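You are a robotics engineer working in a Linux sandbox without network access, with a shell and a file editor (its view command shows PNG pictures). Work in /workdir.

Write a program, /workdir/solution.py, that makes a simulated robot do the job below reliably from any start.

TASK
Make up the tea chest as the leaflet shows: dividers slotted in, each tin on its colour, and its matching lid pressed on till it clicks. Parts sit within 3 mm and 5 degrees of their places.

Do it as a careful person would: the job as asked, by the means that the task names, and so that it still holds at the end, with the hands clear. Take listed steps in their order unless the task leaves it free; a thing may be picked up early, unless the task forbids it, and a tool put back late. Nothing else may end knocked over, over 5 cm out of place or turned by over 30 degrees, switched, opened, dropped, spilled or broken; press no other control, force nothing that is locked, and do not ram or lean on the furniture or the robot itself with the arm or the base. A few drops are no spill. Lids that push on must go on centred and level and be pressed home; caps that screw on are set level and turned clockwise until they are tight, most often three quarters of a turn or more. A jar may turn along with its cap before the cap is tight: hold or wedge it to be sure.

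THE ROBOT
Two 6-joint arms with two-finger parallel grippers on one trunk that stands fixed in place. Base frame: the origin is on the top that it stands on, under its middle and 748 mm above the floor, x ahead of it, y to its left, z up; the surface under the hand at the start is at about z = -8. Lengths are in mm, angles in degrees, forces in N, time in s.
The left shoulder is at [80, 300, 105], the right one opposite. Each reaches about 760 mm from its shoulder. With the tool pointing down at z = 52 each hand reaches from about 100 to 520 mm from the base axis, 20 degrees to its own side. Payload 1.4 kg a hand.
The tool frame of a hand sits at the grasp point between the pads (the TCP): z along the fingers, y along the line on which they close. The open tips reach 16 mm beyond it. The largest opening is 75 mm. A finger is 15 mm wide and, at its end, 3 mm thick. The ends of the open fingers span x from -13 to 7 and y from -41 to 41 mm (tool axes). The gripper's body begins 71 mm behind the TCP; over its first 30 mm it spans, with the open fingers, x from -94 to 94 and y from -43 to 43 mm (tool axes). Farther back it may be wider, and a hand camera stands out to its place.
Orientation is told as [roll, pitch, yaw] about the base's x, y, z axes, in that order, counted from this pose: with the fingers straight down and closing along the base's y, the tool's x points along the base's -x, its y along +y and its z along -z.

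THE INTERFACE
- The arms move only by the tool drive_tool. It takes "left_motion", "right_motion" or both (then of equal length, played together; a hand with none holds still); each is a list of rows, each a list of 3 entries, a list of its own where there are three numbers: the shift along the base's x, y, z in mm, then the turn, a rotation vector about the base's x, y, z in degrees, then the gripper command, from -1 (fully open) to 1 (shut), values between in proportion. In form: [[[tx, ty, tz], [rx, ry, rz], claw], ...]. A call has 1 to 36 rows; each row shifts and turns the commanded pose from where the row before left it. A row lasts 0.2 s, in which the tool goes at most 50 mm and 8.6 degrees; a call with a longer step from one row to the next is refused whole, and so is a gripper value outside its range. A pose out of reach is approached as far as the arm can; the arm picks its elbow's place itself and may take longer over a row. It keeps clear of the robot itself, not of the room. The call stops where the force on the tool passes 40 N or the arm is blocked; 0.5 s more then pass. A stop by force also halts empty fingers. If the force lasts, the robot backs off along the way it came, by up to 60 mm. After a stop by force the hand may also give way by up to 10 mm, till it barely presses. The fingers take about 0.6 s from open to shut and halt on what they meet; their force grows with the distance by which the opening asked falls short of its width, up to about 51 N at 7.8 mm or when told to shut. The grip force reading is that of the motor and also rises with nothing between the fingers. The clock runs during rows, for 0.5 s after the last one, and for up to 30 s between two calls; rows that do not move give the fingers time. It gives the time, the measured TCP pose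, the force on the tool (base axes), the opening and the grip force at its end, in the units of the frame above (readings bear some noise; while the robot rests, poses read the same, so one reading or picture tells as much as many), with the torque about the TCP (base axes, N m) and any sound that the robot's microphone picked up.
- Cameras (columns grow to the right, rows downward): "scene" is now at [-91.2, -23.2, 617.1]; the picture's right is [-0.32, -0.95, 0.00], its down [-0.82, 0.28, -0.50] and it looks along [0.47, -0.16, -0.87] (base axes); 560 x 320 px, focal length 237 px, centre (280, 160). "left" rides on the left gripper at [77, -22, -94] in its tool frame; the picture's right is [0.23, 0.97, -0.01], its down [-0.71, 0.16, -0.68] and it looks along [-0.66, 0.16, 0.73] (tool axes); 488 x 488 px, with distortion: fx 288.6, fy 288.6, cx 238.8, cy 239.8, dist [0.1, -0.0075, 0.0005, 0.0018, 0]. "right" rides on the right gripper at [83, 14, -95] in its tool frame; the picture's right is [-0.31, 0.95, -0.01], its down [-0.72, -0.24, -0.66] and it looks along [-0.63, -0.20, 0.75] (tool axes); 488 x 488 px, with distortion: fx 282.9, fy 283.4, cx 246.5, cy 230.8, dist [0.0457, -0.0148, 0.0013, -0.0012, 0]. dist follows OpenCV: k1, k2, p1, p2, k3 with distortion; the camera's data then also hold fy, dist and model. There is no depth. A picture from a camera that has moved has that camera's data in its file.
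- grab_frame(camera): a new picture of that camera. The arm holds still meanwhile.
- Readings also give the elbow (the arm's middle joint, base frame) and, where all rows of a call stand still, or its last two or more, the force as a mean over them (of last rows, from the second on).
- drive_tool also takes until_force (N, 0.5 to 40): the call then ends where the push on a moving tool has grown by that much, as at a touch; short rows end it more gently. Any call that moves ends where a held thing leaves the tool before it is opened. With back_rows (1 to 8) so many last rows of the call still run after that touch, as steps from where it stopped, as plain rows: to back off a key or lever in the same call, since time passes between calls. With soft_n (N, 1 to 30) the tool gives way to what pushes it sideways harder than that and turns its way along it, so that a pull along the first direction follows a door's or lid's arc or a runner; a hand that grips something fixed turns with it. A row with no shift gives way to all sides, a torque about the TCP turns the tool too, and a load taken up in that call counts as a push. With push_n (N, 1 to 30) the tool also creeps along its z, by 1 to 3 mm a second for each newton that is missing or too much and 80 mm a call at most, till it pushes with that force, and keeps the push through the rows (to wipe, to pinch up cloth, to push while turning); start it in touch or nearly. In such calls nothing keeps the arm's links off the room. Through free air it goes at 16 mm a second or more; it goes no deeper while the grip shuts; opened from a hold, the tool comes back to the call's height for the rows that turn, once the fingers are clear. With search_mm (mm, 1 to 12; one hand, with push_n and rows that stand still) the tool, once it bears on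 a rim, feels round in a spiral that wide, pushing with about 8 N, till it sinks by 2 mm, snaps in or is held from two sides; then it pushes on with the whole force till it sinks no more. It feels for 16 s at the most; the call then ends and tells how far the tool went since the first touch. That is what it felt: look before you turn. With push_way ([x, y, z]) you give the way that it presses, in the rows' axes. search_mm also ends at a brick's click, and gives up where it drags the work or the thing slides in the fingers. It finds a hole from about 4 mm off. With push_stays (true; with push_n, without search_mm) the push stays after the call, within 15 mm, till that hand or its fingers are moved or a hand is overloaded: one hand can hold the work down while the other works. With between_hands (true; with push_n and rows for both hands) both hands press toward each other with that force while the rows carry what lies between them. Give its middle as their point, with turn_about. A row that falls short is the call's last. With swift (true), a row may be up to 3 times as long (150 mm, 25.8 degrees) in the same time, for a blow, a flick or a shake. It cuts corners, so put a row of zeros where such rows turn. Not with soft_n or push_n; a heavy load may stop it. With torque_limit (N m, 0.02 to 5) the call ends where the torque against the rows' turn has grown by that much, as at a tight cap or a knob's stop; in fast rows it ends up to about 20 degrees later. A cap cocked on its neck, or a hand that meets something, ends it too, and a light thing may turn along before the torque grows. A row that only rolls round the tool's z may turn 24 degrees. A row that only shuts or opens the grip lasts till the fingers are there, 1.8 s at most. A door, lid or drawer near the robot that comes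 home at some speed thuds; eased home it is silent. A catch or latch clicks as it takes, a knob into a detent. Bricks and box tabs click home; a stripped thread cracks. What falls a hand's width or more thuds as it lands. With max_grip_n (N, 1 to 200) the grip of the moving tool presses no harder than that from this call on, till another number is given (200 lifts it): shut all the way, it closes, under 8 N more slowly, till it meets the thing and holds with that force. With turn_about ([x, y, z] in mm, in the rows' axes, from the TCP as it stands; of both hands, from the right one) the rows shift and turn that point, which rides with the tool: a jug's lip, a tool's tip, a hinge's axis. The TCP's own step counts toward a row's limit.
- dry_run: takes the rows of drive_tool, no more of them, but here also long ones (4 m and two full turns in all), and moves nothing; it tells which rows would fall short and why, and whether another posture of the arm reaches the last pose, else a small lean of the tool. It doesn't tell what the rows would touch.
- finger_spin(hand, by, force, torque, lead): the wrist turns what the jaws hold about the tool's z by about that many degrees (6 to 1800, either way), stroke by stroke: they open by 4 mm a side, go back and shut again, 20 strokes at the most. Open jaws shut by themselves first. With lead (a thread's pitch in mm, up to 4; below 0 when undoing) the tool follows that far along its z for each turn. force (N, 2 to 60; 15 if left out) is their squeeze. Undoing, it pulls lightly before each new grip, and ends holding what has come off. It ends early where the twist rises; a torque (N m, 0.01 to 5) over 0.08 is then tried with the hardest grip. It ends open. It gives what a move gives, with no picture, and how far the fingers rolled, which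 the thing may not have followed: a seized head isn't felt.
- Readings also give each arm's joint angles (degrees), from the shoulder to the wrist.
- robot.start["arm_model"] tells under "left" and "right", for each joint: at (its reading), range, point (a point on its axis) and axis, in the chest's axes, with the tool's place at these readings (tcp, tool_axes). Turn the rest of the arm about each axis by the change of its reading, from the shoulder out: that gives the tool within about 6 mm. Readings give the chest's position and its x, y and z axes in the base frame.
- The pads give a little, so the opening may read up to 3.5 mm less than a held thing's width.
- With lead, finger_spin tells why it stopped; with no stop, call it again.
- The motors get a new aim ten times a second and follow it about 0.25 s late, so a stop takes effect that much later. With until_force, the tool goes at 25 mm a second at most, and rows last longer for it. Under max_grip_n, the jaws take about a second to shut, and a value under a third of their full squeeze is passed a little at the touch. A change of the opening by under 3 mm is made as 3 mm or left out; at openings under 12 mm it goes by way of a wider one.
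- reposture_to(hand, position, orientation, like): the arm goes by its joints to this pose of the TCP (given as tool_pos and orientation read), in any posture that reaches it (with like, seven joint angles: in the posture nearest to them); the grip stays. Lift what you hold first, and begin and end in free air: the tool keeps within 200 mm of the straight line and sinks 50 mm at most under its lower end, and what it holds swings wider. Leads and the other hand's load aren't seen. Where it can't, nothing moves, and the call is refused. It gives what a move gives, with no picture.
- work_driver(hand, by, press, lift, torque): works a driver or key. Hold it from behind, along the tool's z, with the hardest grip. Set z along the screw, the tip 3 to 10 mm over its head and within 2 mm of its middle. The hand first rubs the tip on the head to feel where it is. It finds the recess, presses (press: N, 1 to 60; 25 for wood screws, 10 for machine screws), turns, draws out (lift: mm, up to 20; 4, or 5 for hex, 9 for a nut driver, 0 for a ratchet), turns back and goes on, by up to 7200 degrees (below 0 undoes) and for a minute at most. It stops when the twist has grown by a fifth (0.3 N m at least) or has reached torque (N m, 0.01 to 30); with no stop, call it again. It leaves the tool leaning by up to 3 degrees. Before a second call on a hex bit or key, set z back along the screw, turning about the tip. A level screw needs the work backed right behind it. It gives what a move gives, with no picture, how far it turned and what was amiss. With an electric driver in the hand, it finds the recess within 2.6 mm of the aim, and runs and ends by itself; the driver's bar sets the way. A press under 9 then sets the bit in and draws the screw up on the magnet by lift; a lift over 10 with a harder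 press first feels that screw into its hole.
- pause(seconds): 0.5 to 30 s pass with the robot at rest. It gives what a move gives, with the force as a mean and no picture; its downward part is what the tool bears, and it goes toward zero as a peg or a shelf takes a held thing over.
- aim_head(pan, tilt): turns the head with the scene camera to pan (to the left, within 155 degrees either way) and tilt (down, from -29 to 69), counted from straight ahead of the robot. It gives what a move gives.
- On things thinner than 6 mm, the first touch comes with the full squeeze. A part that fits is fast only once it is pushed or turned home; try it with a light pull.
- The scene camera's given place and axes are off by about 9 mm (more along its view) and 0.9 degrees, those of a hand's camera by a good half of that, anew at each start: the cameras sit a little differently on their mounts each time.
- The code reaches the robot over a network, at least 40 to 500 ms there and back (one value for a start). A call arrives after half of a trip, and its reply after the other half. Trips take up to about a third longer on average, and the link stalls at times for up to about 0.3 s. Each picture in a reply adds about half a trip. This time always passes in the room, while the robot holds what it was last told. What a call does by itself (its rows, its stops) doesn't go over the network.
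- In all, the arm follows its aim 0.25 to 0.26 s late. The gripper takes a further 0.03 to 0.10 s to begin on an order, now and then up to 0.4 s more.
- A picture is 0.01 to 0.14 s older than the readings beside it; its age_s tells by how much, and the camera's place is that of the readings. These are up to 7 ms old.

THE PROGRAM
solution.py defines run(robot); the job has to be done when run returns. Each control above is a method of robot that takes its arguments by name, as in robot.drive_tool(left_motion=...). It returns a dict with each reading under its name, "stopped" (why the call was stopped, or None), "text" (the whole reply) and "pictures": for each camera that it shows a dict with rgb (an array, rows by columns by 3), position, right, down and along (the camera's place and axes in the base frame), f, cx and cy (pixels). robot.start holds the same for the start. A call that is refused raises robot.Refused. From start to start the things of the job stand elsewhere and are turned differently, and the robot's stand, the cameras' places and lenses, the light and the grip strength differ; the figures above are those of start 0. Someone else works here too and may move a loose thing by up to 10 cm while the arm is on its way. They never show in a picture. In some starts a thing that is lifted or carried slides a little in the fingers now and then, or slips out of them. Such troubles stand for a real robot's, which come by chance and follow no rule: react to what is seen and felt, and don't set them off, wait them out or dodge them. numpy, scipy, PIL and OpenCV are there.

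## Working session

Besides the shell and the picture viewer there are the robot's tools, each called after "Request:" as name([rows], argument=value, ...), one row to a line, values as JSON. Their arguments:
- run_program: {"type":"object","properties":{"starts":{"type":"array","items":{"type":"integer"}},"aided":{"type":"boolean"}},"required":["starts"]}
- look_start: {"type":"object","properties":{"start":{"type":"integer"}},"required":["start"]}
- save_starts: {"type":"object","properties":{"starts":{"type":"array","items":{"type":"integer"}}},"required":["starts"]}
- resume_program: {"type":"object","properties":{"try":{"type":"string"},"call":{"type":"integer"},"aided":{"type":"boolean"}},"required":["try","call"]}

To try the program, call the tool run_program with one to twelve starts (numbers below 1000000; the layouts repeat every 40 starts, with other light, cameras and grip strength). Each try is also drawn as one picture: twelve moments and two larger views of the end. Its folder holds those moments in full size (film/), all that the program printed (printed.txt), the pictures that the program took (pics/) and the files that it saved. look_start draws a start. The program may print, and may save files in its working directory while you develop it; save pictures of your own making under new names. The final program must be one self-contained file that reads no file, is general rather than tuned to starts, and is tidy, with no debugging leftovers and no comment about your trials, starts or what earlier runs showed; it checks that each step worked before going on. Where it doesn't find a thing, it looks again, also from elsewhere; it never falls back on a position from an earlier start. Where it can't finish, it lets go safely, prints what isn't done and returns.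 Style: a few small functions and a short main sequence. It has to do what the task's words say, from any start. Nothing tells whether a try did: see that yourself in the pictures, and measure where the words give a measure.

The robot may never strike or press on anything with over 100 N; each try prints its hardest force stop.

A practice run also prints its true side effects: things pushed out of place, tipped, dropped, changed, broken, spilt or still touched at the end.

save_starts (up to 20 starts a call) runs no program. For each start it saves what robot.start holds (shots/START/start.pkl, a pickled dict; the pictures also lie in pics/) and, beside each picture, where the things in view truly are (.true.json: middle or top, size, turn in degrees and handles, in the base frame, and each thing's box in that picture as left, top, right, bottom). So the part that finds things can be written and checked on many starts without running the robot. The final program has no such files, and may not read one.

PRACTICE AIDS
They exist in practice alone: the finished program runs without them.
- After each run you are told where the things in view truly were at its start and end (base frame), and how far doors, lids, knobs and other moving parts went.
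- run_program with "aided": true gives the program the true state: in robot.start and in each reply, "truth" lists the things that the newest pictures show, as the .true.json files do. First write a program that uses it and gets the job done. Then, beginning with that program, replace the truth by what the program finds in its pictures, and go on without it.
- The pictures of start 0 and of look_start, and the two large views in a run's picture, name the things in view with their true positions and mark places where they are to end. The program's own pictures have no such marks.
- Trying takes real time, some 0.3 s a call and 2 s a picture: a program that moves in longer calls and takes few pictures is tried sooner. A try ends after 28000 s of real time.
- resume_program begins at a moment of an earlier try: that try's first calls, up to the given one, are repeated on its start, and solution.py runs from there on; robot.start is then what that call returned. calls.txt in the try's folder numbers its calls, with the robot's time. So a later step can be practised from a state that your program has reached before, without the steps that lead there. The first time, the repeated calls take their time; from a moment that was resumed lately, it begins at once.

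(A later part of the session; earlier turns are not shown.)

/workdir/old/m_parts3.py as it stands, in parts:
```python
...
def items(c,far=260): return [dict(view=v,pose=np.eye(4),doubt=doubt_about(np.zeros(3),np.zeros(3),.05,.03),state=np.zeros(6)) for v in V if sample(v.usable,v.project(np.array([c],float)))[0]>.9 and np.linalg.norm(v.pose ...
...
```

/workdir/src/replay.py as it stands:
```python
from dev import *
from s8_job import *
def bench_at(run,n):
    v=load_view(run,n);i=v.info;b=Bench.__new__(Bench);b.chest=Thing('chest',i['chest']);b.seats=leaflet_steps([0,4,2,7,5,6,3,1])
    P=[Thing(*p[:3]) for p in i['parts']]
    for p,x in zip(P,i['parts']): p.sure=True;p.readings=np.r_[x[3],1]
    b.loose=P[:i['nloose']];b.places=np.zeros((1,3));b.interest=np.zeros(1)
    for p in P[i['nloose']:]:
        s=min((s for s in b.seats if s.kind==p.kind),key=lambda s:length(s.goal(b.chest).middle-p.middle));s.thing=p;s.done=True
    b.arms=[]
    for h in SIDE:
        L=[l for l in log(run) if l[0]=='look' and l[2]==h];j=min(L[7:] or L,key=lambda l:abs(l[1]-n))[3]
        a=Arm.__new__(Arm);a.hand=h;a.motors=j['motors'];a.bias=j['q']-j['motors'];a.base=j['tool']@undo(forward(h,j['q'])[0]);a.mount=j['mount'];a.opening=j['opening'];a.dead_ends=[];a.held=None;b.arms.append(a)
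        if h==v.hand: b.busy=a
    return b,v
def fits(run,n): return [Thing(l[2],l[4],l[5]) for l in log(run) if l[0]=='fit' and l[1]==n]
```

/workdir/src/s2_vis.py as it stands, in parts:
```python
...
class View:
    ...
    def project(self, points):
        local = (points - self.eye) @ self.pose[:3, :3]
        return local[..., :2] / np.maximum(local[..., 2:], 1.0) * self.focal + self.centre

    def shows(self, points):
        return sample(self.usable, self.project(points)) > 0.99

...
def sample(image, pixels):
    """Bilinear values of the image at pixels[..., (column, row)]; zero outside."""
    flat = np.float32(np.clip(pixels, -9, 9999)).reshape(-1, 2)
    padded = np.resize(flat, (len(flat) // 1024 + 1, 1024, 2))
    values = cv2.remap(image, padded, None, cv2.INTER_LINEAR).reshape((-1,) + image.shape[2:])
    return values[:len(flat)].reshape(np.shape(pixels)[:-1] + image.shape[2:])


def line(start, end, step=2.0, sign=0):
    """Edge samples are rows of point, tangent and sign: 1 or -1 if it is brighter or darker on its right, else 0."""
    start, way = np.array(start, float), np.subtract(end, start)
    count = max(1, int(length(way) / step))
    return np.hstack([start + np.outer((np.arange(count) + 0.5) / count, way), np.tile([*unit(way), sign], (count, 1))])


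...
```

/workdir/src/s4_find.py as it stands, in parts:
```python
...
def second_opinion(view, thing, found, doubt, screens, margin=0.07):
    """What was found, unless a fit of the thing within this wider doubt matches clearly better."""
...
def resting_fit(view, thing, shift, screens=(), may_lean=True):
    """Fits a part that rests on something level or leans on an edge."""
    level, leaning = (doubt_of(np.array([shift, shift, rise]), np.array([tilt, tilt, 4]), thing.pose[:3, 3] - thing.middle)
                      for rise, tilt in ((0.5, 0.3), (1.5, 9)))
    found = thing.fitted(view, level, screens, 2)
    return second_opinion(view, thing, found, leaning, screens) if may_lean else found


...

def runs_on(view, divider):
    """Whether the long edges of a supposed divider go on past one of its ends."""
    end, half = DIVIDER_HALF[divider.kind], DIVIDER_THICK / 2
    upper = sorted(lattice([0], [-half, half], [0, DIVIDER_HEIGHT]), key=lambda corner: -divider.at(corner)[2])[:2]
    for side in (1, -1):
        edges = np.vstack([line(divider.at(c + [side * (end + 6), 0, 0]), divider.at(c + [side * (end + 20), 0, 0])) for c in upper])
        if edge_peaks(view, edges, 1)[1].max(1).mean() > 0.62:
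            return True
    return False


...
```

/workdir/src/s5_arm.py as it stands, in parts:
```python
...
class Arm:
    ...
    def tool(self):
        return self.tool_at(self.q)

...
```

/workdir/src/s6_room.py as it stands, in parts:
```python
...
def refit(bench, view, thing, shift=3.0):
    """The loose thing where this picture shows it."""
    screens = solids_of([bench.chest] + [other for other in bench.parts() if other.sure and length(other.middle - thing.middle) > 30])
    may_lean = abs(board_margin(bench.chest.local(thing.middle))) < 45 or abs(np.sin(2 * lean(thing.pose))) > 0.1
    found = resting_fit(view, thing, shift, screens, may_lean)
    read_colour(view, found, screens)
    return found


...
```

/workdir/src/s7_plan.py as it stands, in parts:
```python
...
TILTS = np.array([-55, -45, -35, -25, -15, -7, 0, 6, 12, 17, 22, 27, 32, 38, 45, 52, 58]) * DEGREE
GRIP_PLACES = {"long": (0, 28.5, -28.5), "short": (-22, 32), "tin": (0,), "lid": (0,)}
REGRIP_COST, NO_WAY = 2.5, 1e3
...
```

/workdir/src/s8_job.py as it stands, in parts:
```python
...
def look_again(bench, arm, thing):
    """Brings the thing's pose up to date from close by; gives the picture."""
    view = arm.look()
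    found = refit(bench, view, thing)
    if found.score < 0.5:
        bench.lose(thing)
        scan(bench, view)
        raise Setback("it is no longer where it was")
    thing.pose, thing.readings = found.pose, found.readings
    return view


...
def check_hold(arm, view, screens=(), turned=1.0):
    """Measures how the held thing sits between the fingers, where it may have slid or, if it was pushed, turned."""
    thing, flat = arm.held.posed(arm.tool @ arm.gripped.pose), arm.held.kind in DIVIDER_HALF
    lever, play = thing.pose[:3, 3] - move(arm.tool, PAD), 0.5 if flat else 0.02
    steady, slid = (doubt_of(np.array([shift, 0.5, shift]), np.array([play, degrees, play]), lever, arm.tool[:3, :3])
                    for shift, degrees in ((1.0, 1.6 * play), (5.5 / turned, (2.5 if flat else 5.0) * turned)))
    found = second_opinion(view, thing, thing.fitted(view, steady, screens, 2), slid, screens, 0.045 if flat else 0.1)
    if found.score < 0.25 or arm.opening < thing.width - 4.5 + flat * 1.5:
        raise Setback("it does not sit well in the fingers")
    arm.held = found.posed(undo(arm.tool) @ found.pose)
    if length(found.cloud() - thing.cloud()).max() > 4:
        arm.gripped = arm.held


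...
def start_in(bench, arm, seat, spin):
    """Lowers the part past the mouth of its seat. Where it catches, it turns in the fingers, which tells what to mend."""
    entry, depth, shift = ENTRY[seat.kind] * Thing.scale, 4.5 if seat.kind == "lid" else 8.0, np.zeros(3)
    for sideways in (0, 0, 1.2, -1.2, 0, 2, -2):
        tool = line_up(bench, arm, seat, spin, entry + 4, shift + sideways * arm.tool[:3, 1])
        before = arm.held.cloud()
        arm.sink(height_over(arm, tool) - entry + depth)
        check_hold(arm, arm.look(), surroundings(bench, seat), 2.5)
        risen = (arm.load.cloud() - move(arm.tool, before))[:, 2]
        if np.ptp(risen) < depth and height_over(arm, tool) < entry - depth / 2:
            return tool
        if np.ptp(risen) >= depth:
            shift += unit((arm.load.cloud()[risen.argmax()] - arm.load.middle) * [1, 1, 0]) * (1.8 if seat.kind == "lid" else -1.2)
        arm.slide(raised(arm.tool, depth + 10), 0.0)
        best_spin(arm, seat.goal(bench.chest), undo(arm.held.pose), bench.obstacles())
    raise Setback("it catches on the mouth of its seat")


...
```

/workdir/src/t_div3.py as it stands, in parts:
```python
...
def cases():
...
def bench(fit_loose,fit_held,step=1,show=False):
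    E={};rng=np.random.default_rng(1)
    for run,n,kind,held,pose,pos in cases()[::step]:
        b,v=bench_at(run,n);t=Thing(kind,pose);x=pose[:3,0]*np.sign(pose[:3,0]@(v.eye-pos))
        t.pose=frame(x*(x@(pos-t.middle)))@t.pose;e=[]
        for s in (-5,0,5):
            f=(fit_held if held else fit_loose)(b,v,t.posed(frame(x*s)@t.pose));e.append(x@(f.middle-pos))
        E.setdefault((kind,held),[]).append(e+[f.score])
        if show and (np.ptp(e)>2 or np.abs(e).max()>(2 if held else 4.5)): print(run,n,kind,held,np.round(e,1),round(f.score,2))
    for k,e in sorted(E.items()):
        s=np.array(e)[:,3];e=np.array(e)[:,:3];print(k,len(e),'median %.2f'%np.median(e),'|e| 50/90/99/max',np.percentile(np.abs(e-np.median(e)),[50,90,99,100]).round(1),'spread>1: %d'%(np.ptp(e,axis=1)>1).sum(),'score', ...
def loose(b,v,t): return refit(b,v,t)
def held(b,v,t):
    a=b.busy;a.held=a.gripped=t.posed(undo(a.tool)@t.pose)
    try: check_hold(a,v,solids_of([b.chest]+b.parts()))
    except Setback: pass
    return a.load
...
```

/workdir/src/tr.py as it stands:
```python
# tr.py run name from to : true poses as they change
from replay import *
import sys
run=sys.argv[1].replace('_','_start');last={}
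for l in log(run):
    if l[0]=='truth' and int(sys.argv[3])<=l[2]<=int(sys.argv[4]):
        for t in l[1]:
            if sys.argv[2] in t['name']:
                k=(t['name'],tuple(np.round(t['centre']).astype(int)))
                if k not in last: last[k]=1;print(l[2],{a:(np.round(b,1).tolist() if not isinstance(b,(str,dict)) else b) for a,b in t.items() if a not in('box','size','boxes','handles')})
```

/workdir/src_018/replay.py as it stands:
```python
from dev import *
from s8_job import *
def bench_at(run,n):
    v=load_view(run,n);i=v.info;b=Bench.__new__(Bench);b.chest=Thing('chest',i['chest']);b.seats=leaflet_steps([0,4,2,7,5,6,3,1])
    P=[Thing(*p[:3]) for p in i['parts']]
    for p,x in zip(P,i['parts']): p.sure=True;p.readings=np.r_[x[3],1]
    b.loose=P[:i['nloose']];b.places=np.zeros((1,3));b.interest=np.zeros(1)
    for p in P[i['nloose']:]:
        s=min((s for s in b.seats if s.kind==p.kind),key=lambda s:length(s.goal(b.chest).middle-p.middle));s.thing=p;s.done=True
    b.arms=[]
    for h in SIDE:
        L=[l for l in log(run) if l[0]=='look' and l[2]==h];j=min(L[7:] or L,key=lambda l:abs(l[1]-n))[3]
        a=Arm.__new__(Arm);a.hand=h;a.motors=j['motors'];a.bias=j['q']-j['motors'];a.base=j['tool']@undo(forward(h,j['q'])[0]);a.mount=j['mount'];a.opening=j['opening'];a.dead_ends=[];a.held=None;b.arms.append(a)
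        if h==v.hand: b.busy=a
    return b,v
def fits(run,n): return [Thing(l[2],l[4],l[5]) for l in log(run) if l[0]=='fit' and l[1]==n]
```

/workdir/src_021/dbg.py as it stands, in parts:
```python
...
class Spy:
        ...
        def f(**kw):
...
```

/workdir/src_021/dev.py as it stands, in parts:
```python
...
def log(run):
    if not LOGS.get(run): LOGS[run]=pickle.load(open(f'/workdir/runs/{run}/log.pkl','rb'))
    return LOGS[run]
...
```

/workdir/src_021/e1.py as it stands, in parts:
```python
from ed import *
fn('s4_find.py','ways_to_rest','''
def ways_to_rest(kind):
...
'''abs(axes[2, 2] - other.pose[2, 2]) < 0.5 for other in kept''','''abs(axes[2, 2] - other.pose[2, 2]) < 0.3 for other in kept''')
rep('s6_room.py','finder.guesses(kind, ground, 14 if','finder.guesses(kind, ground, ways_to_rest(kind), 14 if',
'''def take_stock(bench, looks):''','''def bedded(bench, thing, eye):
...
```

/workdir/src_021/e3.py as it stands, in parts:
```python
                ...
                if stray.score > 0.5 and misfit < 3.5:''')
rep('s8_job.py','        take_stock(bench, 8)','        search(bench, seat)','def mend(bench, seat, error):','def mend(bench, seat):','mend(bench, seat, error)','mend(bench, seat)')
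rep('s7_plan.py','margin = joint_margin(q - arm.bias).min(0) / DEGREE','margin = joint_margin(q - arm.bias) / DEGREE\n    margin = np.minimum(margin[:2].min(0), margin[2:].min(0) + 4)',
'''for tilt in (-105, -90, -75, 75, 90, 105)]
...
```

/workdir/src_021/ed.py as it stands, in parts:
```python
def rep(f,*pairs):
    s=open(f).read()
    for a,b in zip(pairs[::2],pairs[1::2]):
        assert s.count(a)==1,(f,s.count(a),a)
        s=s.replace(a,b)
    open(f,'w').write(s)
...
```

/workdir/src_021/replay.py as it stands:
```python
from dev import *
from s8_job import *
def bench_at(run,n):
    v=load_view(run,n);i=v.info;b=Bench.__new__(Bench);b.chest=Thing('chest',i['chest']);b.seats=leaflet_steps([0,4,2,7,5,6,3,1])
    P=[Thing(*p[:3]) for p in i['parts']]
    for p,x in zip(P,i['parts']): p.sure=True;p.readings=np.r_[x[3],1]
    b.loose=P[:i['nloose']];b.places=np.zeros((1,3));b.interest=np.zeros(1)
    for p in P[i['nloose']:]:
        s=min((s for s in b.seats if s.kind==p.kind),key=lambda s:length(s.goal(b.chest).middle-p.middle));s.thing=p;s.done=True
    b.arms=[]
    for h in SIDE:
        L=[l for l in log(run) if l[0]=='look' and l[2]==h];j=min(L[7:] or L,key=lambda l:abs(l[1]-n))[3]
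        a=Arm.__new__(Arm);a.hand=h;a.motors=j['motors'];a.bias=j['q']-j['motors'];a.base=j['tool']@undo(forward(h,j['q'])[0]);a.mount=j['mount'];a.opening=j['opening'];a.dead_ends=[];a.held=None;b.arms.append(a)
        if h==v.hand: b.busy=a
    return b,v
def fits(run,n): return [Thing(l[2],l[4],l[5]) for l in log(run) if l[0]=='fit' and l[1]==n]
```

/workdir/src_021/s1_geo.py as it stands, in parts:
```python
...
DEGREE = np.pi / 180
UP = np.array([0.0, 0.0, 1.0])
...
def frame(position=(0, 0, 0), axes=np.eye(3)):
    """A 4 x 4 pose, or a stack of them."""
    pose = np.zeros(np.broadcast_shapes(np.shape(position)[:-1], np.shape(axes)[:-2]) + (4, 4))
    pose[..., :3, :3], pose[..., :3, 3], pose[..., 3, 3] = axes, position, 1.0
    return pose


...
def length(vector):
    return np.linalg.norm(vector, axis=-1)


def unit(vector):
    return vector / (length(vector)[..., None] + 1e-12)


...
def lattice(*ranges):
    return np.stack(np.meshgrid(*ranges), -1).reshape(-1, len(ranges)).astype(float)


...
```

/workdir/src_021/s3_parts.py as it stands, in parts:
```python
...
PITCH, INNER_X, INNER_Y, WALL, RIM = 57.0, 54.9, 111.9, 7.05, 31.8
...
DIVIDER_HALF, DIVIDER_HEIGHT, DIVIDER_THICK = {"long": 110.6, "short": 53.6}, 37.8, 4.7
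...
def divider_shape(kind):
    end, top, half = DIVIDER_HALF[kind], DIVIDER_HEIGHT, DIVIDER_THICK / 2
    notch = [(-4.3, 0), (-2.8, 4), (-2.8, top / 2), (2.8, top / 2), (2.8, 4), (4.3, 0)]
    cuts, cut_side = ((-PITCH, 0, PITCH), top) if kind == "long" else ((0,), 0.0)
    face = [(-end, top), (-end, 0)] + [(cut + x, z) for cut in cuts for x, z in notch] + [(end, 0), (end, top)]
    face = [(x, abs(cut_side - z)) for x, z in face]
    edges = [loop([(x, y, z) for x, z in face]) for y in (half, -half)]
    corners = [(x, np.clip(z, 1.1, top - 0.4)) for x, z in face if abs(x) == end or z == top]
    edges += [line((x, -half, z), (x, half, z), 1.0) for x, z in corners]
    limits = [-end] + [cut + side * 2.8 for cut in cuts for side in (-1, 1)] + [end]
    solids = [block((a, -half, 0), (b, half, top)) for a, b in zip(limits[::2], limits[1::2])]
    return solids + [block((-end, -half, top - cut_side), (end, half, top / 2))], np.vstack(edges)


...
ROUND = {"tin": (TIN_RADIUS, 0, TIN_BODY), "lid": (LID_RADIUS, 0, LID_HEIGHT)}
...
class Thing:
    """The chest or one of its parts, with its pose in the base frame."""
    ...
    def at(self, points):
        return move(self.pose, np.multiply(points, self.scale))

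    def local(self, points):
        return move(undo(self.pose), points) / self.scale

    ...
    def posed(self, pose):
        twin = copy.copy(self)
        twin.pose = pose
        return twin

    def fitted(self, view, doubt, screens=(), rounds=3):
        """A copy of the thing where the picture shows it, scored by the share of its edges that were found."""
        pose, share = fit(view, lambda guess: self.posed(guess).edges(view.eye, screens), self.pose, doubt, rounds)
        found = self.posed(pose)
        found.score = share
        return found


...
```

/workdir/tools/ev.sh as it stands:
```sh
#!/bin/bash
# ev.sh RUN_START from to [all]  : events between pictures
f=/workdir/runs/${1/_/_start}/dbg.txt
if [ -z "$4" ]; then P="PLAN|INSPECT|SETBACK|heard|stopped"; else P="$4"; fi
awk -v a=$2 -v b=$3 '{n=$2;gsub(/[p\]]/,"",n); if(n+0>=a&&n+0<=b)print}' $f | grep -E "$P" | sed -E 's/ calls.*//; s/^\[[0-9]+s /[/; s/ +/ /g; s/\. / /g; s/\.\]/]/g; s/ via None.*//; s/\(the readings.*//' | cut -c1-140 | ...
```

```bash
cd /workdir/src; export OMP_NUM_THREADS=1; cat > t_div4.py <<'E'
from t_div3 import *
import t_div3
rows=[]
C=cases()
for kind,h in(('long',0),('long',1),('short',0),('short',1)):
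  S=[c for c in C if c[2]==kind and c[3]==h]
  for run,n,kind,hd,pose,pos in S[::len(S)//(12 if kind=='long' else 9)]:
    b,v=bench_at(run,n);t=Thing(kind,pose);sg=np.sign(pose[:3,0]@(v.eye-pos));x=pose[:3,0]*sg
    t.pose=frame(x*(x@(pos-t.middle)))@t.pose;f=(t_div3.held if hd else loose)(b,v,t)
    P=f.at(lattice(np.arange(-140,140,.25)*sg,np.arange(-3.5,3.6,.4),[DIVIDER_HEIGHT]));im=(sample(v.rgb,v.project(P))*(.4+.6*v.shows(P))[:,None]).reshape(1120,-1,3).transpose(1,0,2)
    im=np.ascontiguousarray(np.pad((255*im[...,::-1]**.8).astype(np.uint8),((2,0),(0,0),(0,0))))
    for e in [DIVIDER_HALF[kind]]+([4.3,57-4.3,57+4.3] if kind=='long' else []):
        for s in(1,-1): im[:5,int((140+s*e)*4)]=(0,255,0)
    rows.append(im)
cv2.imwrite('/workdir/pics/m.png',np.vstack(rows))
E
python t_div4.py
```

```text
(no output)
```

View /workdir/pics/m.png

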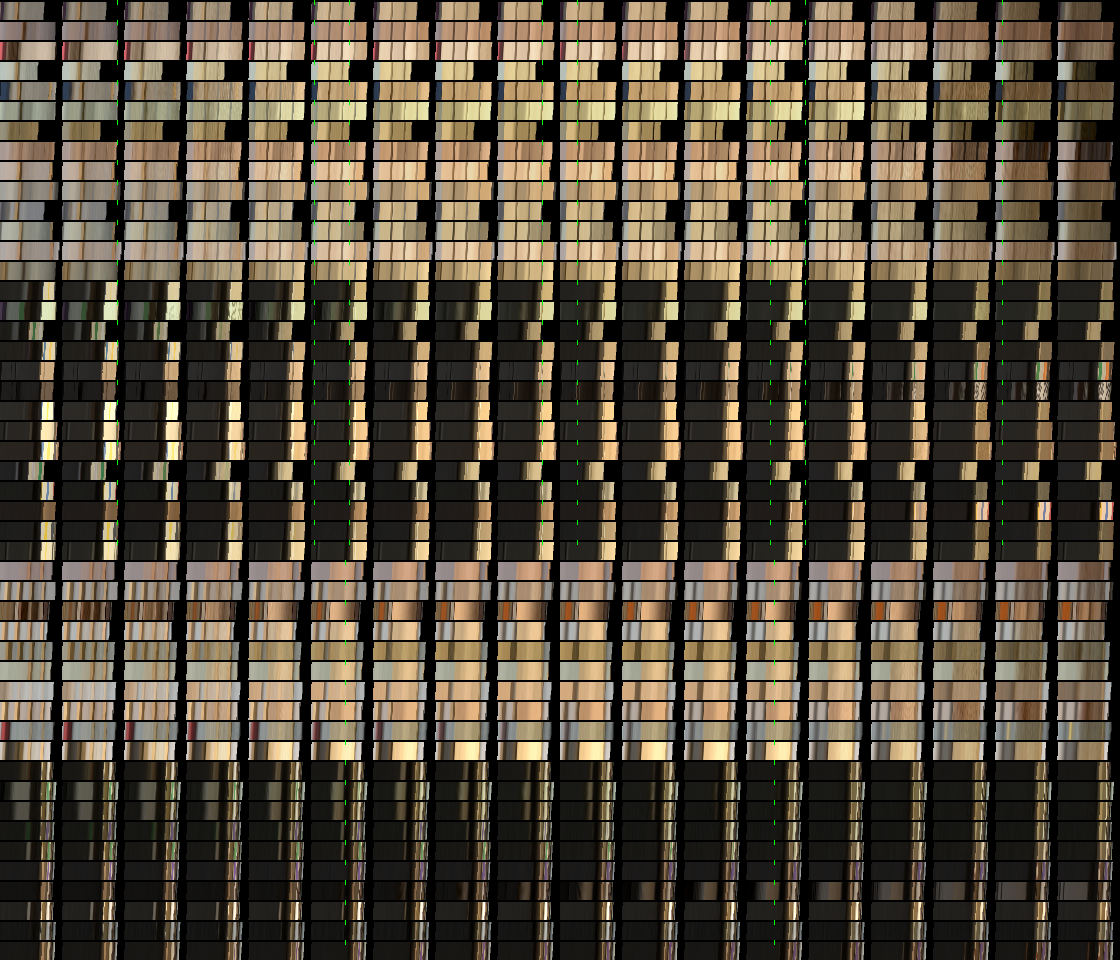

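```bash
cd /workdir/src; export OMP_NUM_THREADS=1; sed -i 's/.reshape(1120,-1,3).transpose(1,0,2)/.reshape(-1,1120,3)/' t_div4.py; python t_div4.py
```

```text
(no output)
```

View /workdir/pics/m.png

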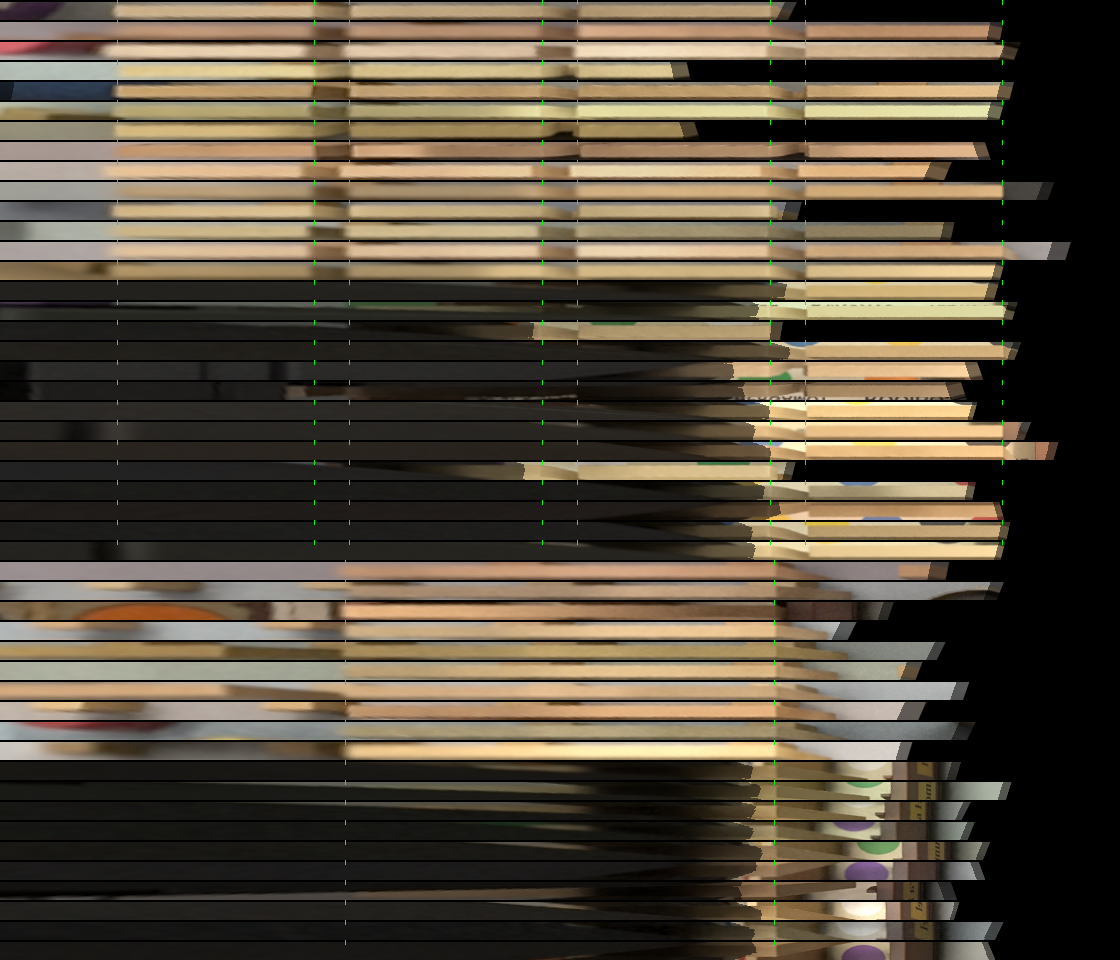

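```bash
cd /workdir/src; export OMP_NUM_THREADS=1; cp -r /workdir/src /workdir/src_024; cat ed.py; python - <<'E'
from ed import *
rep('s3_parts.py','''    corners = [(x, np.clip(z, 1.1, top - 0.4)) for x, z in face if abs(x) == end or z == top]
    edges += [line((x, -half, z), (x, half, z), 1.0) for x, z in corners]
''','''    corners = [(x, z, 0) for x in (end, -end) for z in (1.1, top - 0.4)]
    corners += [(cut + side * 4.3, top - 0.4, side) for cut in cuts for side in (1, -1) if kind == "long"]
    edges += [line((x, -half, z), (x, half, z), 1.0, sign) for x, z, sign in corners]
''')
rep('s6_room.py','''    found = resting_fit(view, thing, shift, screens, may_lean)''','''    found = resting_fit(view, thing, shift, screens, may_lean and (thing.kind in ROUND or thing.on_side))''')
E
time python t_div3.py 1 | grep -v "short True" | tail -50
```

```text
def rep(f,*pairs):
    s=open(f).read()
    for a,b in zip(pairs[::2],pairs[1::2]):
        assert s.count(a)==1,(f,s.count(a),a)
        s=s.replace(a,b)
    open(f,'w').write(s)
def fn(f,name,new):
    """replace top-level def or method by name"""
    import re
    L=open(f).read().split('\n');I=[i for i,l in enumerate(L) if re.match(r'\s*def '+name+r'\(',l)];assert len(I)==1,(name,I);i=I[0]
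    ind=len(L[i])-len(L[i].lstrip());j=i+1
    while j<len(L) and (not L[j].strip() or len(L[j])-len(L[j].lstrip())>ind): j+=1
    while not L[j-1].strip(): j-=1
    if not new.strip():
        while j<len(L)-1 and not L[j].strip(): j+=1
    open(f,'w').write('\n'.join(L[:i]+(new.strip('\n').split('\n') if new.strip() else [])+L[j:]))
018_start22 44 long False [-1.3  1.   9.4] 0.63
018_start22 45 long False [ 0.5  1.  11.2] 0.71
021_start21 30 long False [-3.7  0.7  0.8] 0.71
021_start21 31 long False [ 0.2  0.5 10.6] 0.73
021_start21 33 long True [-1.3 -0.7  5.1] 0.76
021_start28 24 long False [-1.3 -0.5 10. ] 0.78
021_start28 25 long False [-2.8  0.6 12. ] 0.75
021_start29 25 long False [-1.6 -0.2 11.3] 0.75
021_start29 26 long False [-1.9 -1.8  7.6] 0.74
021_start29 28 long True [-2.8 -1.3 -2.5] 0.89
021_start30 34 long False [-0.4  0.3 12.9] 0.71
021_start30 35 long False [ 0.5  0.6 10.1] 0.71
021_start30 37 long True [-1.6 -0.4  5.1] 0.76
021_start31 35 long False [ 1.   1.  13.1] 0.61
021_start31 36 long False [ 0.6  0.6 12.2] 0.68
021_start31 38 long True [-0.1 -0.1  5.6] 0.68
024_start23 31 long False [-0.8 -0.9 12.6] 0.72
024_start23 32 long False [-1.3 -1.3  7.7] 0.65
024_start24 31 long False [-0.4 -0.4 13.6] 0.7
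024_start24 32 long False [-1.7  0.7  0.7] 0.84
024_start25 23 long False [-3.8  1.8  1.8] 0.85
024_start26 37 long False [-4.2  1.4 11.4] 0.74
024_start26 38 long False [-3.9  1.8  1.9] 0.86
024_start26 40 long True [-6.  -0.3 -0.6] 0.8
024_start27 25 long False [-0.7 -0.7  9.5] 0.7
024_start27 26 long False [-0.2 -0.2  7.1] 0.72
024_start27 28 long True [-6.2 -0.4  5.7] 0.62
024_start32 34 long False [-1.4 -0.4  1.8] 0.83
024_start32 35 long False [0.8 0.9 8.9] 0.79
024_start33 25 long False [ 0.5  0.5 11.8] 0.72
024_start33 26 long False [0.2 0.2 7.8] 0.7
024_start33 28 long True [-2.3 -1.2  4.9] 0.71
024_start34 25 long False [ 0.4  0.6 11.5] 0.73
024_start34 26 long False [0.  0.1 9.1] 0.71
024_start34 43 long False [-2.7 -2.7 11.2] 0.67
024_start34 44 long False [-4.7 -3.3  5.6] 0.58
024_start34 56 long False [-2.8 -2.6  8.5] 0.65
024_start34 57 long False [-3.4 -3.3  2.3] 0.65
024_start34 59 long True [-5.3 -0.2 -0.4] 0.87
024_start35 23 long False [ 0.5  0.5 12. ] 0.7
024_start36 32 long False [-0.5 -0.5  4.8] 0.75
024_start37 22 long False [-1.2 -1.1 11.1] 0.76
024_start37 23 long False [-0.2 -0.1  6.5] 0.78
024_start37 25 long True [-6.1 -0.7  5.3] 0.76
024_start38 44 long False [-0.6  0.2 13.6] 0.66
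024_start38 45 long False [-0.5  0.3 10.8] 0.68
('long', False) 92 median 0.86 |e| 50/90/99/max [ 1.4 10.5 12.8 13.7] spread>1: 84 score [0.58 0.63 0.72]
('long', True) 27 median -0.50 |e| 50/90/99/max [0.6 5.6 6.3 6.3] spread>1: 14 score [0.62 0.7  0.78]
('short', False) 121 median -1.07 |e| 50/90/99/max [0.9 2.4 4.6 6.3] spread>1: 5 score [0.63 0.72 0.79]
('short', True) 40 median -0.90 |e| 50/90/99/max [0.8 1.7 7.2 7.3] spread>1: 33 score [0.45 0.5  0.86]
real	1m58.071s
user	1m54.343s
sys	0m0.905s
```

```bash
cd /workdir/src; export OMP_NUM_THREADS=1; cp ../src_024/s3_parts.py .; python - <<'E'
from ed import *
rep('s4_find.py','''def runs_on(view, divider):''','''def lengthwise(view, expected, found, spread):
    """A divider that is seen end-on, slid along itself till its top shows steps in colour at its ends and notches alone."""
    if found.kind not in DIVIDER_HALF or unit(found.local(view.eye))[2] < 0.5:
        return found
    places, end = np.arange(-140, 140, 0.25), DIVIDER_HALF[found.kind]
    points = found.at(lattice(places, [-1, 0, 1], [DIVIDER_HEIGHT])).reshape(3, -1, 3)
    pixels = view.project(points)
    way = 1.3 * unit(np.gradient(pixels, axis=1))
    change = (sample(view.lab, pixels + way) - sample(view.lab, pixels - way)).mean(0)
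    steps = np.where(view.shows(points[1]), length(change) / (length(change) + 4), 0.3)
    peaks = np.maximum(steps * (steps > np.maximum(np.roll(steps, 1), np.roll(steps, -1))), 0.3)
    limits = [-end] + [cut + side * 4.3 for cut in (-PITCH, 0, PITCH) for side in (-1, 1) if found.kind == "long"] + [end]
    likeliest = found.local(expected.at(DIVIDER_HEIGHT * UP))[0]

    def match(shift):
        cells = np.searchsorted(places, np.add(limits, shift))
        marks = steps[cells]
        marks[1:-1] *= change[cells[1:-1], 0] * np.resize([-1, 1], len(cells) - 2) >= 0
        return marks.sum() - sum(peaks[a + 10:b - 10].max() for a, b in cells.reshape(-1, 2)) - 0.04 * ((shift - likeliest) / spread) ** 2
    return found.posed(found.pose @ frame((max(np.arange(-25, 25, 0.25), key=match), 0, 0)))


def runs_on(view, divider):''')
rep('t_div3.py','def loose(b,v,t): return refit(b,v,t)','def loose(b,v,t): return lengthwise(v,t,refit(b,v,t),5.)')
rep('s8_job.py','''    found = refit(bench, view, thing)
''','''    found = lengthwise(view, thing, refit(bench, view, thing), 5.0)
''','''    if found.score < 0.25 or arm.opening''','''    found = lengthwise(view, thing, found, 3.0)
    if found.score < 0.25 or arm.opening''')
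rep('s4_find.py',"marks[1:-1] *= change[cells[1:-1], 0] * np.resize([-1, 1], len(cells) - 2) >= 0","marks[1:-1] *= (change[:, 0] * shown)[cells[1:-1]] * np.resize([-1, 1], len(cells) - 2) >= 0",
"    steps = np.where(view.shows(points[1]), ","    shown = view.shows(points[1])\n    steps = np.where(shown, ")
E
time python t_div3.py 1 | tail -50
```

```text
018_start10 37 long True [-2.2 -1.1 -1.9] 0.7
018_start11 40 long True [-2.1 -1.6 -2. ] 0.84
018_start11 47 short True [-1.2  0.2  0.9] 0.89
018_start12 34 long True [2.1 0.3 2.1] 0.8
018_start12 42 short True [-2.6 -1.4  9.5] 0.55
018_start12 49 short True [-2.4 -1.2 -2.4] 0.46
018_start15 45 short True [-2.  -1.  -2.2] 0.51
018_start15 52 short True [-2.8 -1.7 -1.3] 0.89
018_start18 55 short True [-1.3 -0.1  1.3] 0.84
018_start18 62 short True [-2.  -0.9 -0.2] 0.84
018_start20 34 short True [-2.  -1.  -0.5] 0.86
018_start20 50 short True [-3.  -2.  -1.4] 0.84
021_start28 34 short True [-2.4 -1.   0. ] 0.89
021_start28 41 short True [-1.4 -0.3  0.8] 0.88
021_start29 28 long True [-2.6 -1.5 -2. ] 0.89
021_start29 35 short True [-2.6 -1.3 -1.2] 0.89
024_start23 49 short True [-2.2 -1.1 -0.6] 0.84
024_start23 56 short True [-2.8 -1.4 -1. ] 0.83
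024_start24 34 long True [1.4 1.4 2.7] 0.87
024_start25 41 short True [-2.1 -0.7 -0.3] 0.88
024_start26 54 short True [-2.2 -0.8 -0.4] 0.86
024_start26 61 short True [-2.4 -1.2 -0.5] 0.9
024_start33 28 long True [-2.3 -1.2 -1.4] 0.71
024_start34 43 long False [-4.7 -4.7 -5.3] 0.67
024_start34 44 long False [-5.5 -5.3 -4.6] 0.58
024_start34 59 long True [-1.5 -1.9 -2.1] 0.87
024_start35 33 short True [-2.  -0.9 -0.8] 0.84
024_start35 40 short True [-2.6 -1.2 -0.8] 0.87
024_start37 25 long True [-2.6 -1.  -0.7] 0.76
('long', False) 92 median 0.07 |e| 50/90/99/max [0.6 1.7 5.  5.5] spread>1: 0 score [0.58 0.63 0.72]
('long', True) 27 median -0.34 |e| 50/90/99/max [0.7 1.8 2.6 3. ] spread>1: 9 score [0.62 0.7  0.78]
('short', False) 121 median -0.89 |e| 50/90/99/max [0.9 2.3 3.5 5.4] spread>1: 1 score [0.63 0.72 0.79]
('short', True) 40 median -0.75 |e| 50/90/99/max [ 0.7  1.7  2.3 10.3] spread>1: 33 score [0.45 0.5  0.86]
real	2m2.660s
user	1m59.490s
sys	0m0.842s
```

```bash
cd /workdir/src; export OMP_NUM_THREADS=1; python - <<'E'
from ed import *
rep('s8_job.py','''    found = second_opinion(view, thing, thing.fitted(view, steady, screens, 2), slid, screens, 0.045 if flat else 0.1)
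    found = lengthwise(view, thing, found, 3.0)
''','''    found = lengthwise(view, thing, thing, 3.0).fitted(view, steady, screens, 2)
    found = lengthwise(view, thing, second_opinion(view, thing, found, slid, screens, 0.045 if flat else 0.1), 3.0)
''')
rep('t_div3.py',"'spread>1","'mid %.2f %.2f'%(e[:,1].mean(),e[:,1].std()),'spread>1","in cases()[::step]:","in [c for c in cases()[::step] if c[3] or len(sys.argv)<3]:")
E
time python t_div3.py 1 1| tail -50
```

```text
018_start12 42 short True [-2.1 -2.  -1.9] 0.86
018_start20 50 short True [-2.8 -2.7 -2.7] 0.84
021_start29 35 short True [-2.4 -2.4 -2.3] 0.88
024_start23 56 short True [-2.1 -2.1 -1.3] 0.84
024_start24 34 long True [1.4 1.4 2.7] 0.87
024_start34 59 long True [-2.1 -2.1 -1.4] 0.87
024_start37 25 long True [-2.9 -2.9 -1.1] 0.87
('long', True) 27 median -0.30 |e| 50/90/99/max [0.6 1.6 2.7 3. ] mid -0.42 1.03 spread>1: 2 score [0.71 0.76 0.82]
('short', True) 40 median -0.91 |e| 50/90/99/max [0.6 1.2 1.8 1.8] mid -0.88 0.80 spread>1: 0 score [0.78 0.83 0.87]
real	0m39.146s
user	0m37.685s
sys	0m0.375s
```

```bash
cd /workdir/src; export OMP_NUM_THREADS=1; cat > t_div5.py <<'E'
from t_div3 import *
import t_div3
E={}
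for run,n,kind,hd,pose,pos in cases():
    if not hd: continue
    b,v=bench_at(run,n);t=Thing(kind,pose);x=pose[:3,0]*np.sign(pose[:3,0]@(v.eye-pos));e0=x@(t.middle-pos)
    f=t_div3.held(b,v,t);g=lengthwise(v,t,t,3.);o=fits(run,n)[0]
    E.setdefault(kind,[]).append([e0,(t.middle-pos)[2],x@(f.middle-pos),(f.middle-pos)[2],x@(g.middle-pos),x@(o.middle-pos),(o.middle-pos)[2]])
for k,e in E.items():
    e=np.array(e);print(k,'gripx gripz newx newz 1Dx oldx oldz\n',e.mean(0),e.std(0),'\n',np.corrcoef(e.T)[[0,2,4]])
E
python t_div5.py
```

```text
long gripx gripz newx newz 1Dx oldx oldz
 [ 1.44 -0.51  0.1  -0.9   0.45  0.97 -0.85] [4.4  0.71 2.89 0.74 2.86 4.7  0.76] 
 [[ 1.   -0.14  0.76 -0.16  0.82  0.99 -0.22]
 [ 0.76 -0.02  1.   -0.06  0.97  0.78 -0.14]
 [ 0.82 -0.02  0.97 -0.09  1.    0.81 -0.15]]
short gripx gripz newx newz 1Dx oldx oldz
 [-0.77 -0.58 -0.88 -0.21 -1.37 -1.04  0.03] [0.95 0.68 0.79 0.65 0.97 0.74 0.62] 
 [[1.   0.43 0.81 0.37 0.83 0.9  0.48]
 [0.81 0.41 1.   0.41 0.94 0.96 0.34]
 [0.83 0.56 0.94 0.53 1.   0.91 0.44]]
```

```bash
cd /workdir/src; export OMP_NUM_THREADS=1; python - <<'E'
from ed import *
rep('s4_find.py',"np.arange(-140, 140, 0.25), DIVIDER_HALF[found.kind]","np.arange(-140, 140, 0.25), DIVIDER_HALF[found.kind] - 0.7")
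rep('s7_plan.py','"short": (-22, 32)','"short": (-23,)')
rep('s8_job.py','''(1.8 if seat.kind == "lid" else -1.2)
''','''(1.8 if seat.kind == "lid" else -1.2)
        elif seat.kind == "short":
            shift -= 1.2 * unit(arm.tool[:3, 0] * [1, 1, 0])
''')
E
python t_div5.py | grep -A1 short
python tr.py 024_25 'chest' 1 240 | cut -d: -f1-4 | grep -v leaflet; python tr.py 024_25 'blue tea' 1 240 | cut -d: -f1,3-5|tail -5;  python tr.py 024_25 'white t' 180 240 | cut -d: -f1-5|tail -5; cat score.py; python show.py 024_25 3 420 192 193 226
```

```text
short gripx gripz newx newz 1Dx oldx oldz
 [-0.77 -0.58  0.    0.08 -0.63 -1.04  0.03] [0.95 0.68 0.78 0.65 0.97 0.74 0.62] 
1 {'name': 'tea chest work board', 'centre': [382.0, 85.0, 3.0], 'yaw': -105.0, 'tilt'
1 {'name': 'tea chest', 'centre': [434.0, 71.0, 22.0], 'yaw': -105.0, 'tilt'
95 {'name': [455.0, 36.0, 38.0], 'yaw': -62.0, 'tilt': 0, 'foot_top_z'
195 {'name': [460.0, 39.0, 38.0], 'yaw': -62.0, 'tilt': 0, 'foot_top_z'
231 {'name': [459.0, 38.0, 38.0], 'yaw': -66.0, 'tilt': 0, 'foot_top_z'
232 {'name': [462.0, 39.0, 38.0], 'yaw': -66.0, 'tilt': 0, 'foot_top_z'
234 {'name': [464.0, 40.0, 38.0], 'yaw': -68.0, 'tilt': 0, 'foot_top_z'
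183 {'name': 'white tin lid', 'centre': [184.0, -349.0, -2.0], 'yaw': 113.0, 'tilt': 0, 'foot_top_z'
189 {'name': 'white tea tin', 'centre': [398.0, 49.0, 38.0], 'yaw': -27.0, 'tilt': 0, 'foot_top_z'
190 {'name': 'white tea tin', 'centre': [399.0, 51.0, 38.0], 'yaw': -27.0, 'tilt': 0, 'foot_top_z'
191 {'name': 'white tea tin', 'centre': [399.0, 49.0, 38.0], 'yaw': -28.0, 'tilt': 0, 'foot_top_z'
234 {'name': 'white tea tin', 'centre': [400.0, 50.0, 38.0], 'yaw': -27.0, 'tilt': 0, 'foot_top_z'
from dev import *
import sys,re,collections
CO=['red','blue','yellow','black','purple','white','green','orange']
for d in sorted(glob.glob(f'../runs/{sys.argv[1]}_start*'),key=lambda d:int(d.split('start')[1])):
    run=d.split('/')[-1];L=log(run);T={t['name']:t for l in L if l[0]=='truth' for t in l[1]};i=[l for l in L if l[0]=='look'][-1][3];txt=open(d+'/dbg.txt').read();s=''
    if 'tea chest' in T:
        C=frame(T['tea chest']['centre'],i['chest'][:3,:3]);E=[]
        for c,cell in zip(CO,CELLS):
            t=T.get(c+' tea tin');E.append(length(move(undo(C),t['centre'])[:2]-np.r_[cell]*i['scale']) if t else 99)
        s=str(np.sort(E)[-3:].round(1))
    sb=collections.defaultdict(list)
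    for n,m in re.findall(r'p(\d+)\] SETBACK (.*)',txt): sb[' '.join(m.split()[:5])].append(int(n))
    print(run[9:],s,'plans',txt.count('PLAN'),*[f'{k}{v}' for k,v in sb.items()]);LOGS.clear()
```

View /workdir/pics/m.png

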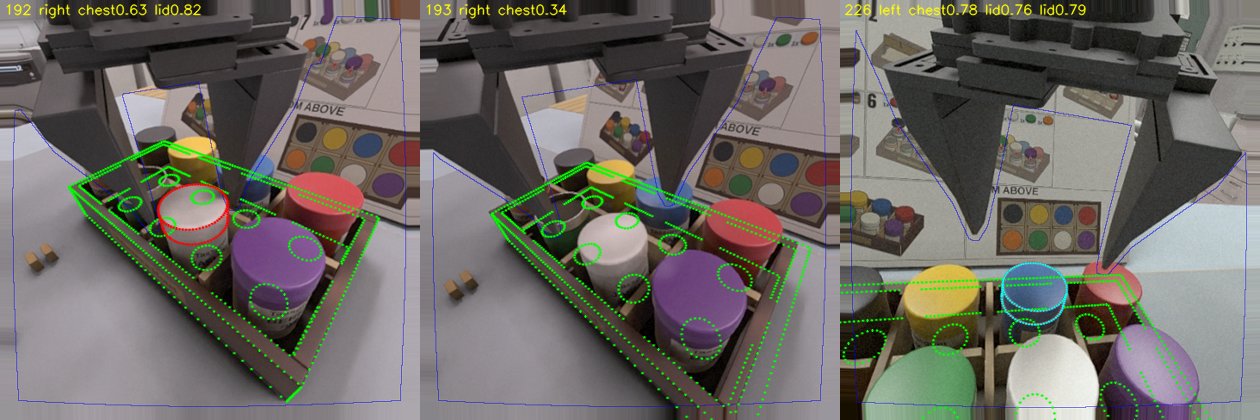

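```bash
cd /workdir/src; export OMP_NUM_THREADS=1; ../tools/ev.sh 024_25 189 196 . | grep -v fit | cut -c1-100; cat > sends.py <<'E'
from replay import *
import sys
r=sys.argv[1].replace('_','_start');n=0
for l in log(r):
    if l[0]=='look':
        n=l[1]
        if int(sys.argv[2])<=n<=int(sys.argv[3]): print('LOOK',n,l[3]['tool'][:3,3].round(),l[3]['tool'][:3,2],(l[3]['motors']/DEGREE).round(1))
    if l[0]=='send' and int(sys.argv[2])<=n<int(sys.argv[3]): print(' ',l[1][0],len(l[3]),(l[4]/DEGREE).round(1),((l[3][-1]-l[4])/DEGREE).round(1),l[5],l[6])
E
python sends.py 024_25 192 196
```

```text
[p189] over [-0.3 -0.1 3.5 -0.6 1 -0 ]
[p189] press 7 [ 0.6 0 -2.7 -0.3 0.1 0.1] open 44.5 F [-4.0, -3.4, 6.2]
[p189] call 940 drive_tool ['heard: snap']
[p189] press 14 [ 1 0.9 1.8 0.2 -0.3 -0 ] open 44.5 F [-0.4, -0.4, 15.5]
[p189] set_jaws 52.2 [ 0.2 0 0.8 0.1 -0 -0 ] open 51.5
[p190] set_jaws 0.0 [ 0.1 0.2 0.3 0 -0 0 ] open 44.5
[p190] settle 5 [ 0.4 0.5 1.2 0.4 -0 0 ]
[p190] sink 3.0 [ 0.7 0.5 -1.6 -0.1 0.1 0.1] open 44.5
[p190] set_jaws 52.2 [ 0.1 0 0.1 0 -0 -0 ] open 51.5
[p191] set_jaws 0.0 [0 0 0 0 0 0] open 44.5
[p191] settle 2 [ 0.2 -0.1 0.2 0 -0.6 -0.1]
[p191] sink 4.0 [-0.2 -0.7 -3.1 -0.4 0.4 -0 ] open 44.5
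[p191] set_jaws 52.2 [-0.4 -0.3 -0.8 -0.1 0.1 0 ] open 51.5
[p192] set_jaws 52.2 [0 0 0 0 0 0] open 51.5
[p192] set_jaws 75.0 [ 0.6 0.5 1.1 0.3 -0.2 0.1] open 74.5
[p193] SETBACK the chest does not show
[p193] set_jaws 83.0 [0 0 0 0 0 0] open 74.5
[p193] set_jaws 75.0 [-2.2 -2.2 -4.7 -0.8 0.8 0 ] open 74.5
[p194] SETBACK the chest does not show
[p194] set_jaws 83.0 [0 0 0 0 0 0] open 74.5
[p194] set_jaws 75.0 [ 1 1 2.4 0.5 -0.3 -0 ] open 74.5
[p195] SETBACK the chest does not show
[p195] set_jaws 83.0 [0 0 0 0 0 0] open 74.5
[p195] set_jaws 75.0 [-0.1 -0.2 -0.4 -0.1 0.1 -0 ] open 74.5
[p196] SETBACK the chest does not show
[p196] set_jaws 83.0 [0 0 0 0 0 0] open 74.5
[p196] PLAN green lid green lid [ 265 -242 11] ln1 s0.90 right tilt 0 x 0 via green lid [120 3 1] ln
[p196] set_jaws 75.0 [ 0.7 1 1.4 0.3 -0.3 0 ] open 74.5
LOOK 192 [390.  43.  84.] [ 0.15  0.15 -0.98] [45.4 48.6 29.9 85.8 -3.8  2.1]
  r 2 [45.4 48.6 29.9 85.8 -3.8  2.1] [-0.  -0.4 -0.1 -0.1 -0.1 -0. ] 51.5 [2.2, 2.0, 1.1]
  r 21 [45.7 58.1  7.1 96.9 -3.6  1.7] [-0.4 -0.6  1.3  2.2 -0.2  0.3] 51.5 [-2.1, -1.1, -1.3]
  r 9 [45.5 58.5  7.2 97.  -3.7  2. ] [-0.2 -1.   1.3  2.1 -0.1 -0. ] 51.5 [-3.4, -4.1, -3.1]
  r 2 [45.5 58.5  6.9 97.  -3.8  1.9] [-0.2 -1.   1.6  2.1 -0.   0.1] 74.5 [-4.2, -4.0, -2.7]
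LOOK 193 [402.  56. 102.] [ 0.17  0.18 -0.97] [45.5 58.5  6.9 97.  -3.8  1.9]
  r 2 [45.5 58.5  6.9 97.  -3.8  1.9] [-0.2 -1.   1.6  2.1 -0.   0.1] 74.5 [-3.2, -2.3, -1.8]
  r 11 [45.5 58.9  5.6 96.9 -3.8  1.9] [-0.1 -2.7  2.9  2.2 -0.1 -0.1] 74.5 [3.3, 4.1, -2.2]
  r 9 [45.3 57.2  9.5 96.7 -3.8  2. ] [-0.  -0.  -1.1  2.3 -0.1  0. ] 74.5 [4.7, 5.2, -1.0]
  r 2 [45.3 57.2 10.7 96.7 -3.8  2. ] [-0.   0.  -2.2  2.3 -0.1  0. ] 74.5 [5.1, 5.1, 0.6]
LOOK 194 [397.  49.  97.] [ 0.14  0.15 -0.98] [45.3 57.2 10.7 96.7 -3.8  2. ]
  r 2 [45.3 57.2 10.7 96.7 -3.8  2. ] [-0.   0.  -2.2  2.3 -0.1  0. ] 74.5 [4.0, 5.8, 1.0]
  r 13 [45.4 58.1  8.6 96.8 -3.7  2. ] [-0.2 -1.3 -0.2  2.3 -0.2 -0.1] 74.5 [4.8, 4.3, -0.5]
  r 9 [45.4 58.4  5.7 97.1 -3.8  2. ] [-0.2 -1.2  2.7  2.  -0.   0. ] 74.5 [-4.0, -4.0, -1.6]
  r 2 [45.4 58.4  5.2 97.1 -3.9  2. ] [-0.1 -1.2  3.3  2.   0.   0. ] 74.5 [-3.4, -3.0, -1.2]
LOOK 195 [404.  58. 111.] [ 0.19  0.2  -0.96] [45.4 58.4  5.2 97.1 -3.9  2. ]
  r 2 [45.4 58.4  5.2 97.1 -3.9  2. ] [-0.1 -1.2  3.3  2.   0.   0. ] 74.5 [-3.8, -3.4, -2.0]
  r 10 [45.4 55.1  9.7 96.8 -3.8  2. ] [-0.1 -0.  -1.3  2.3 -0.2 -0.1] 74.5 [-2.3, -1.8, -3.1]
  r 8 [45.4 60.6  3.3 97.1 -3.8  2. ] [-0.2 -3.4  5.2  2.  -0.   0. ] 74.5 [1.8, 2.3, -1.9]
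  r 2 [45.4 60.6  3.4 97.1 -3.8  2. ] [-0.2 -3.4  5.1  2.  -0.   0. ] 74.5 [1.5, 1.4, -1.3]
LOOK 196 [407.  61. 100.] [ 0.19  0.19 -0.96] [45.4 60.6  3.4 97.1 -3.8  2. ]
```

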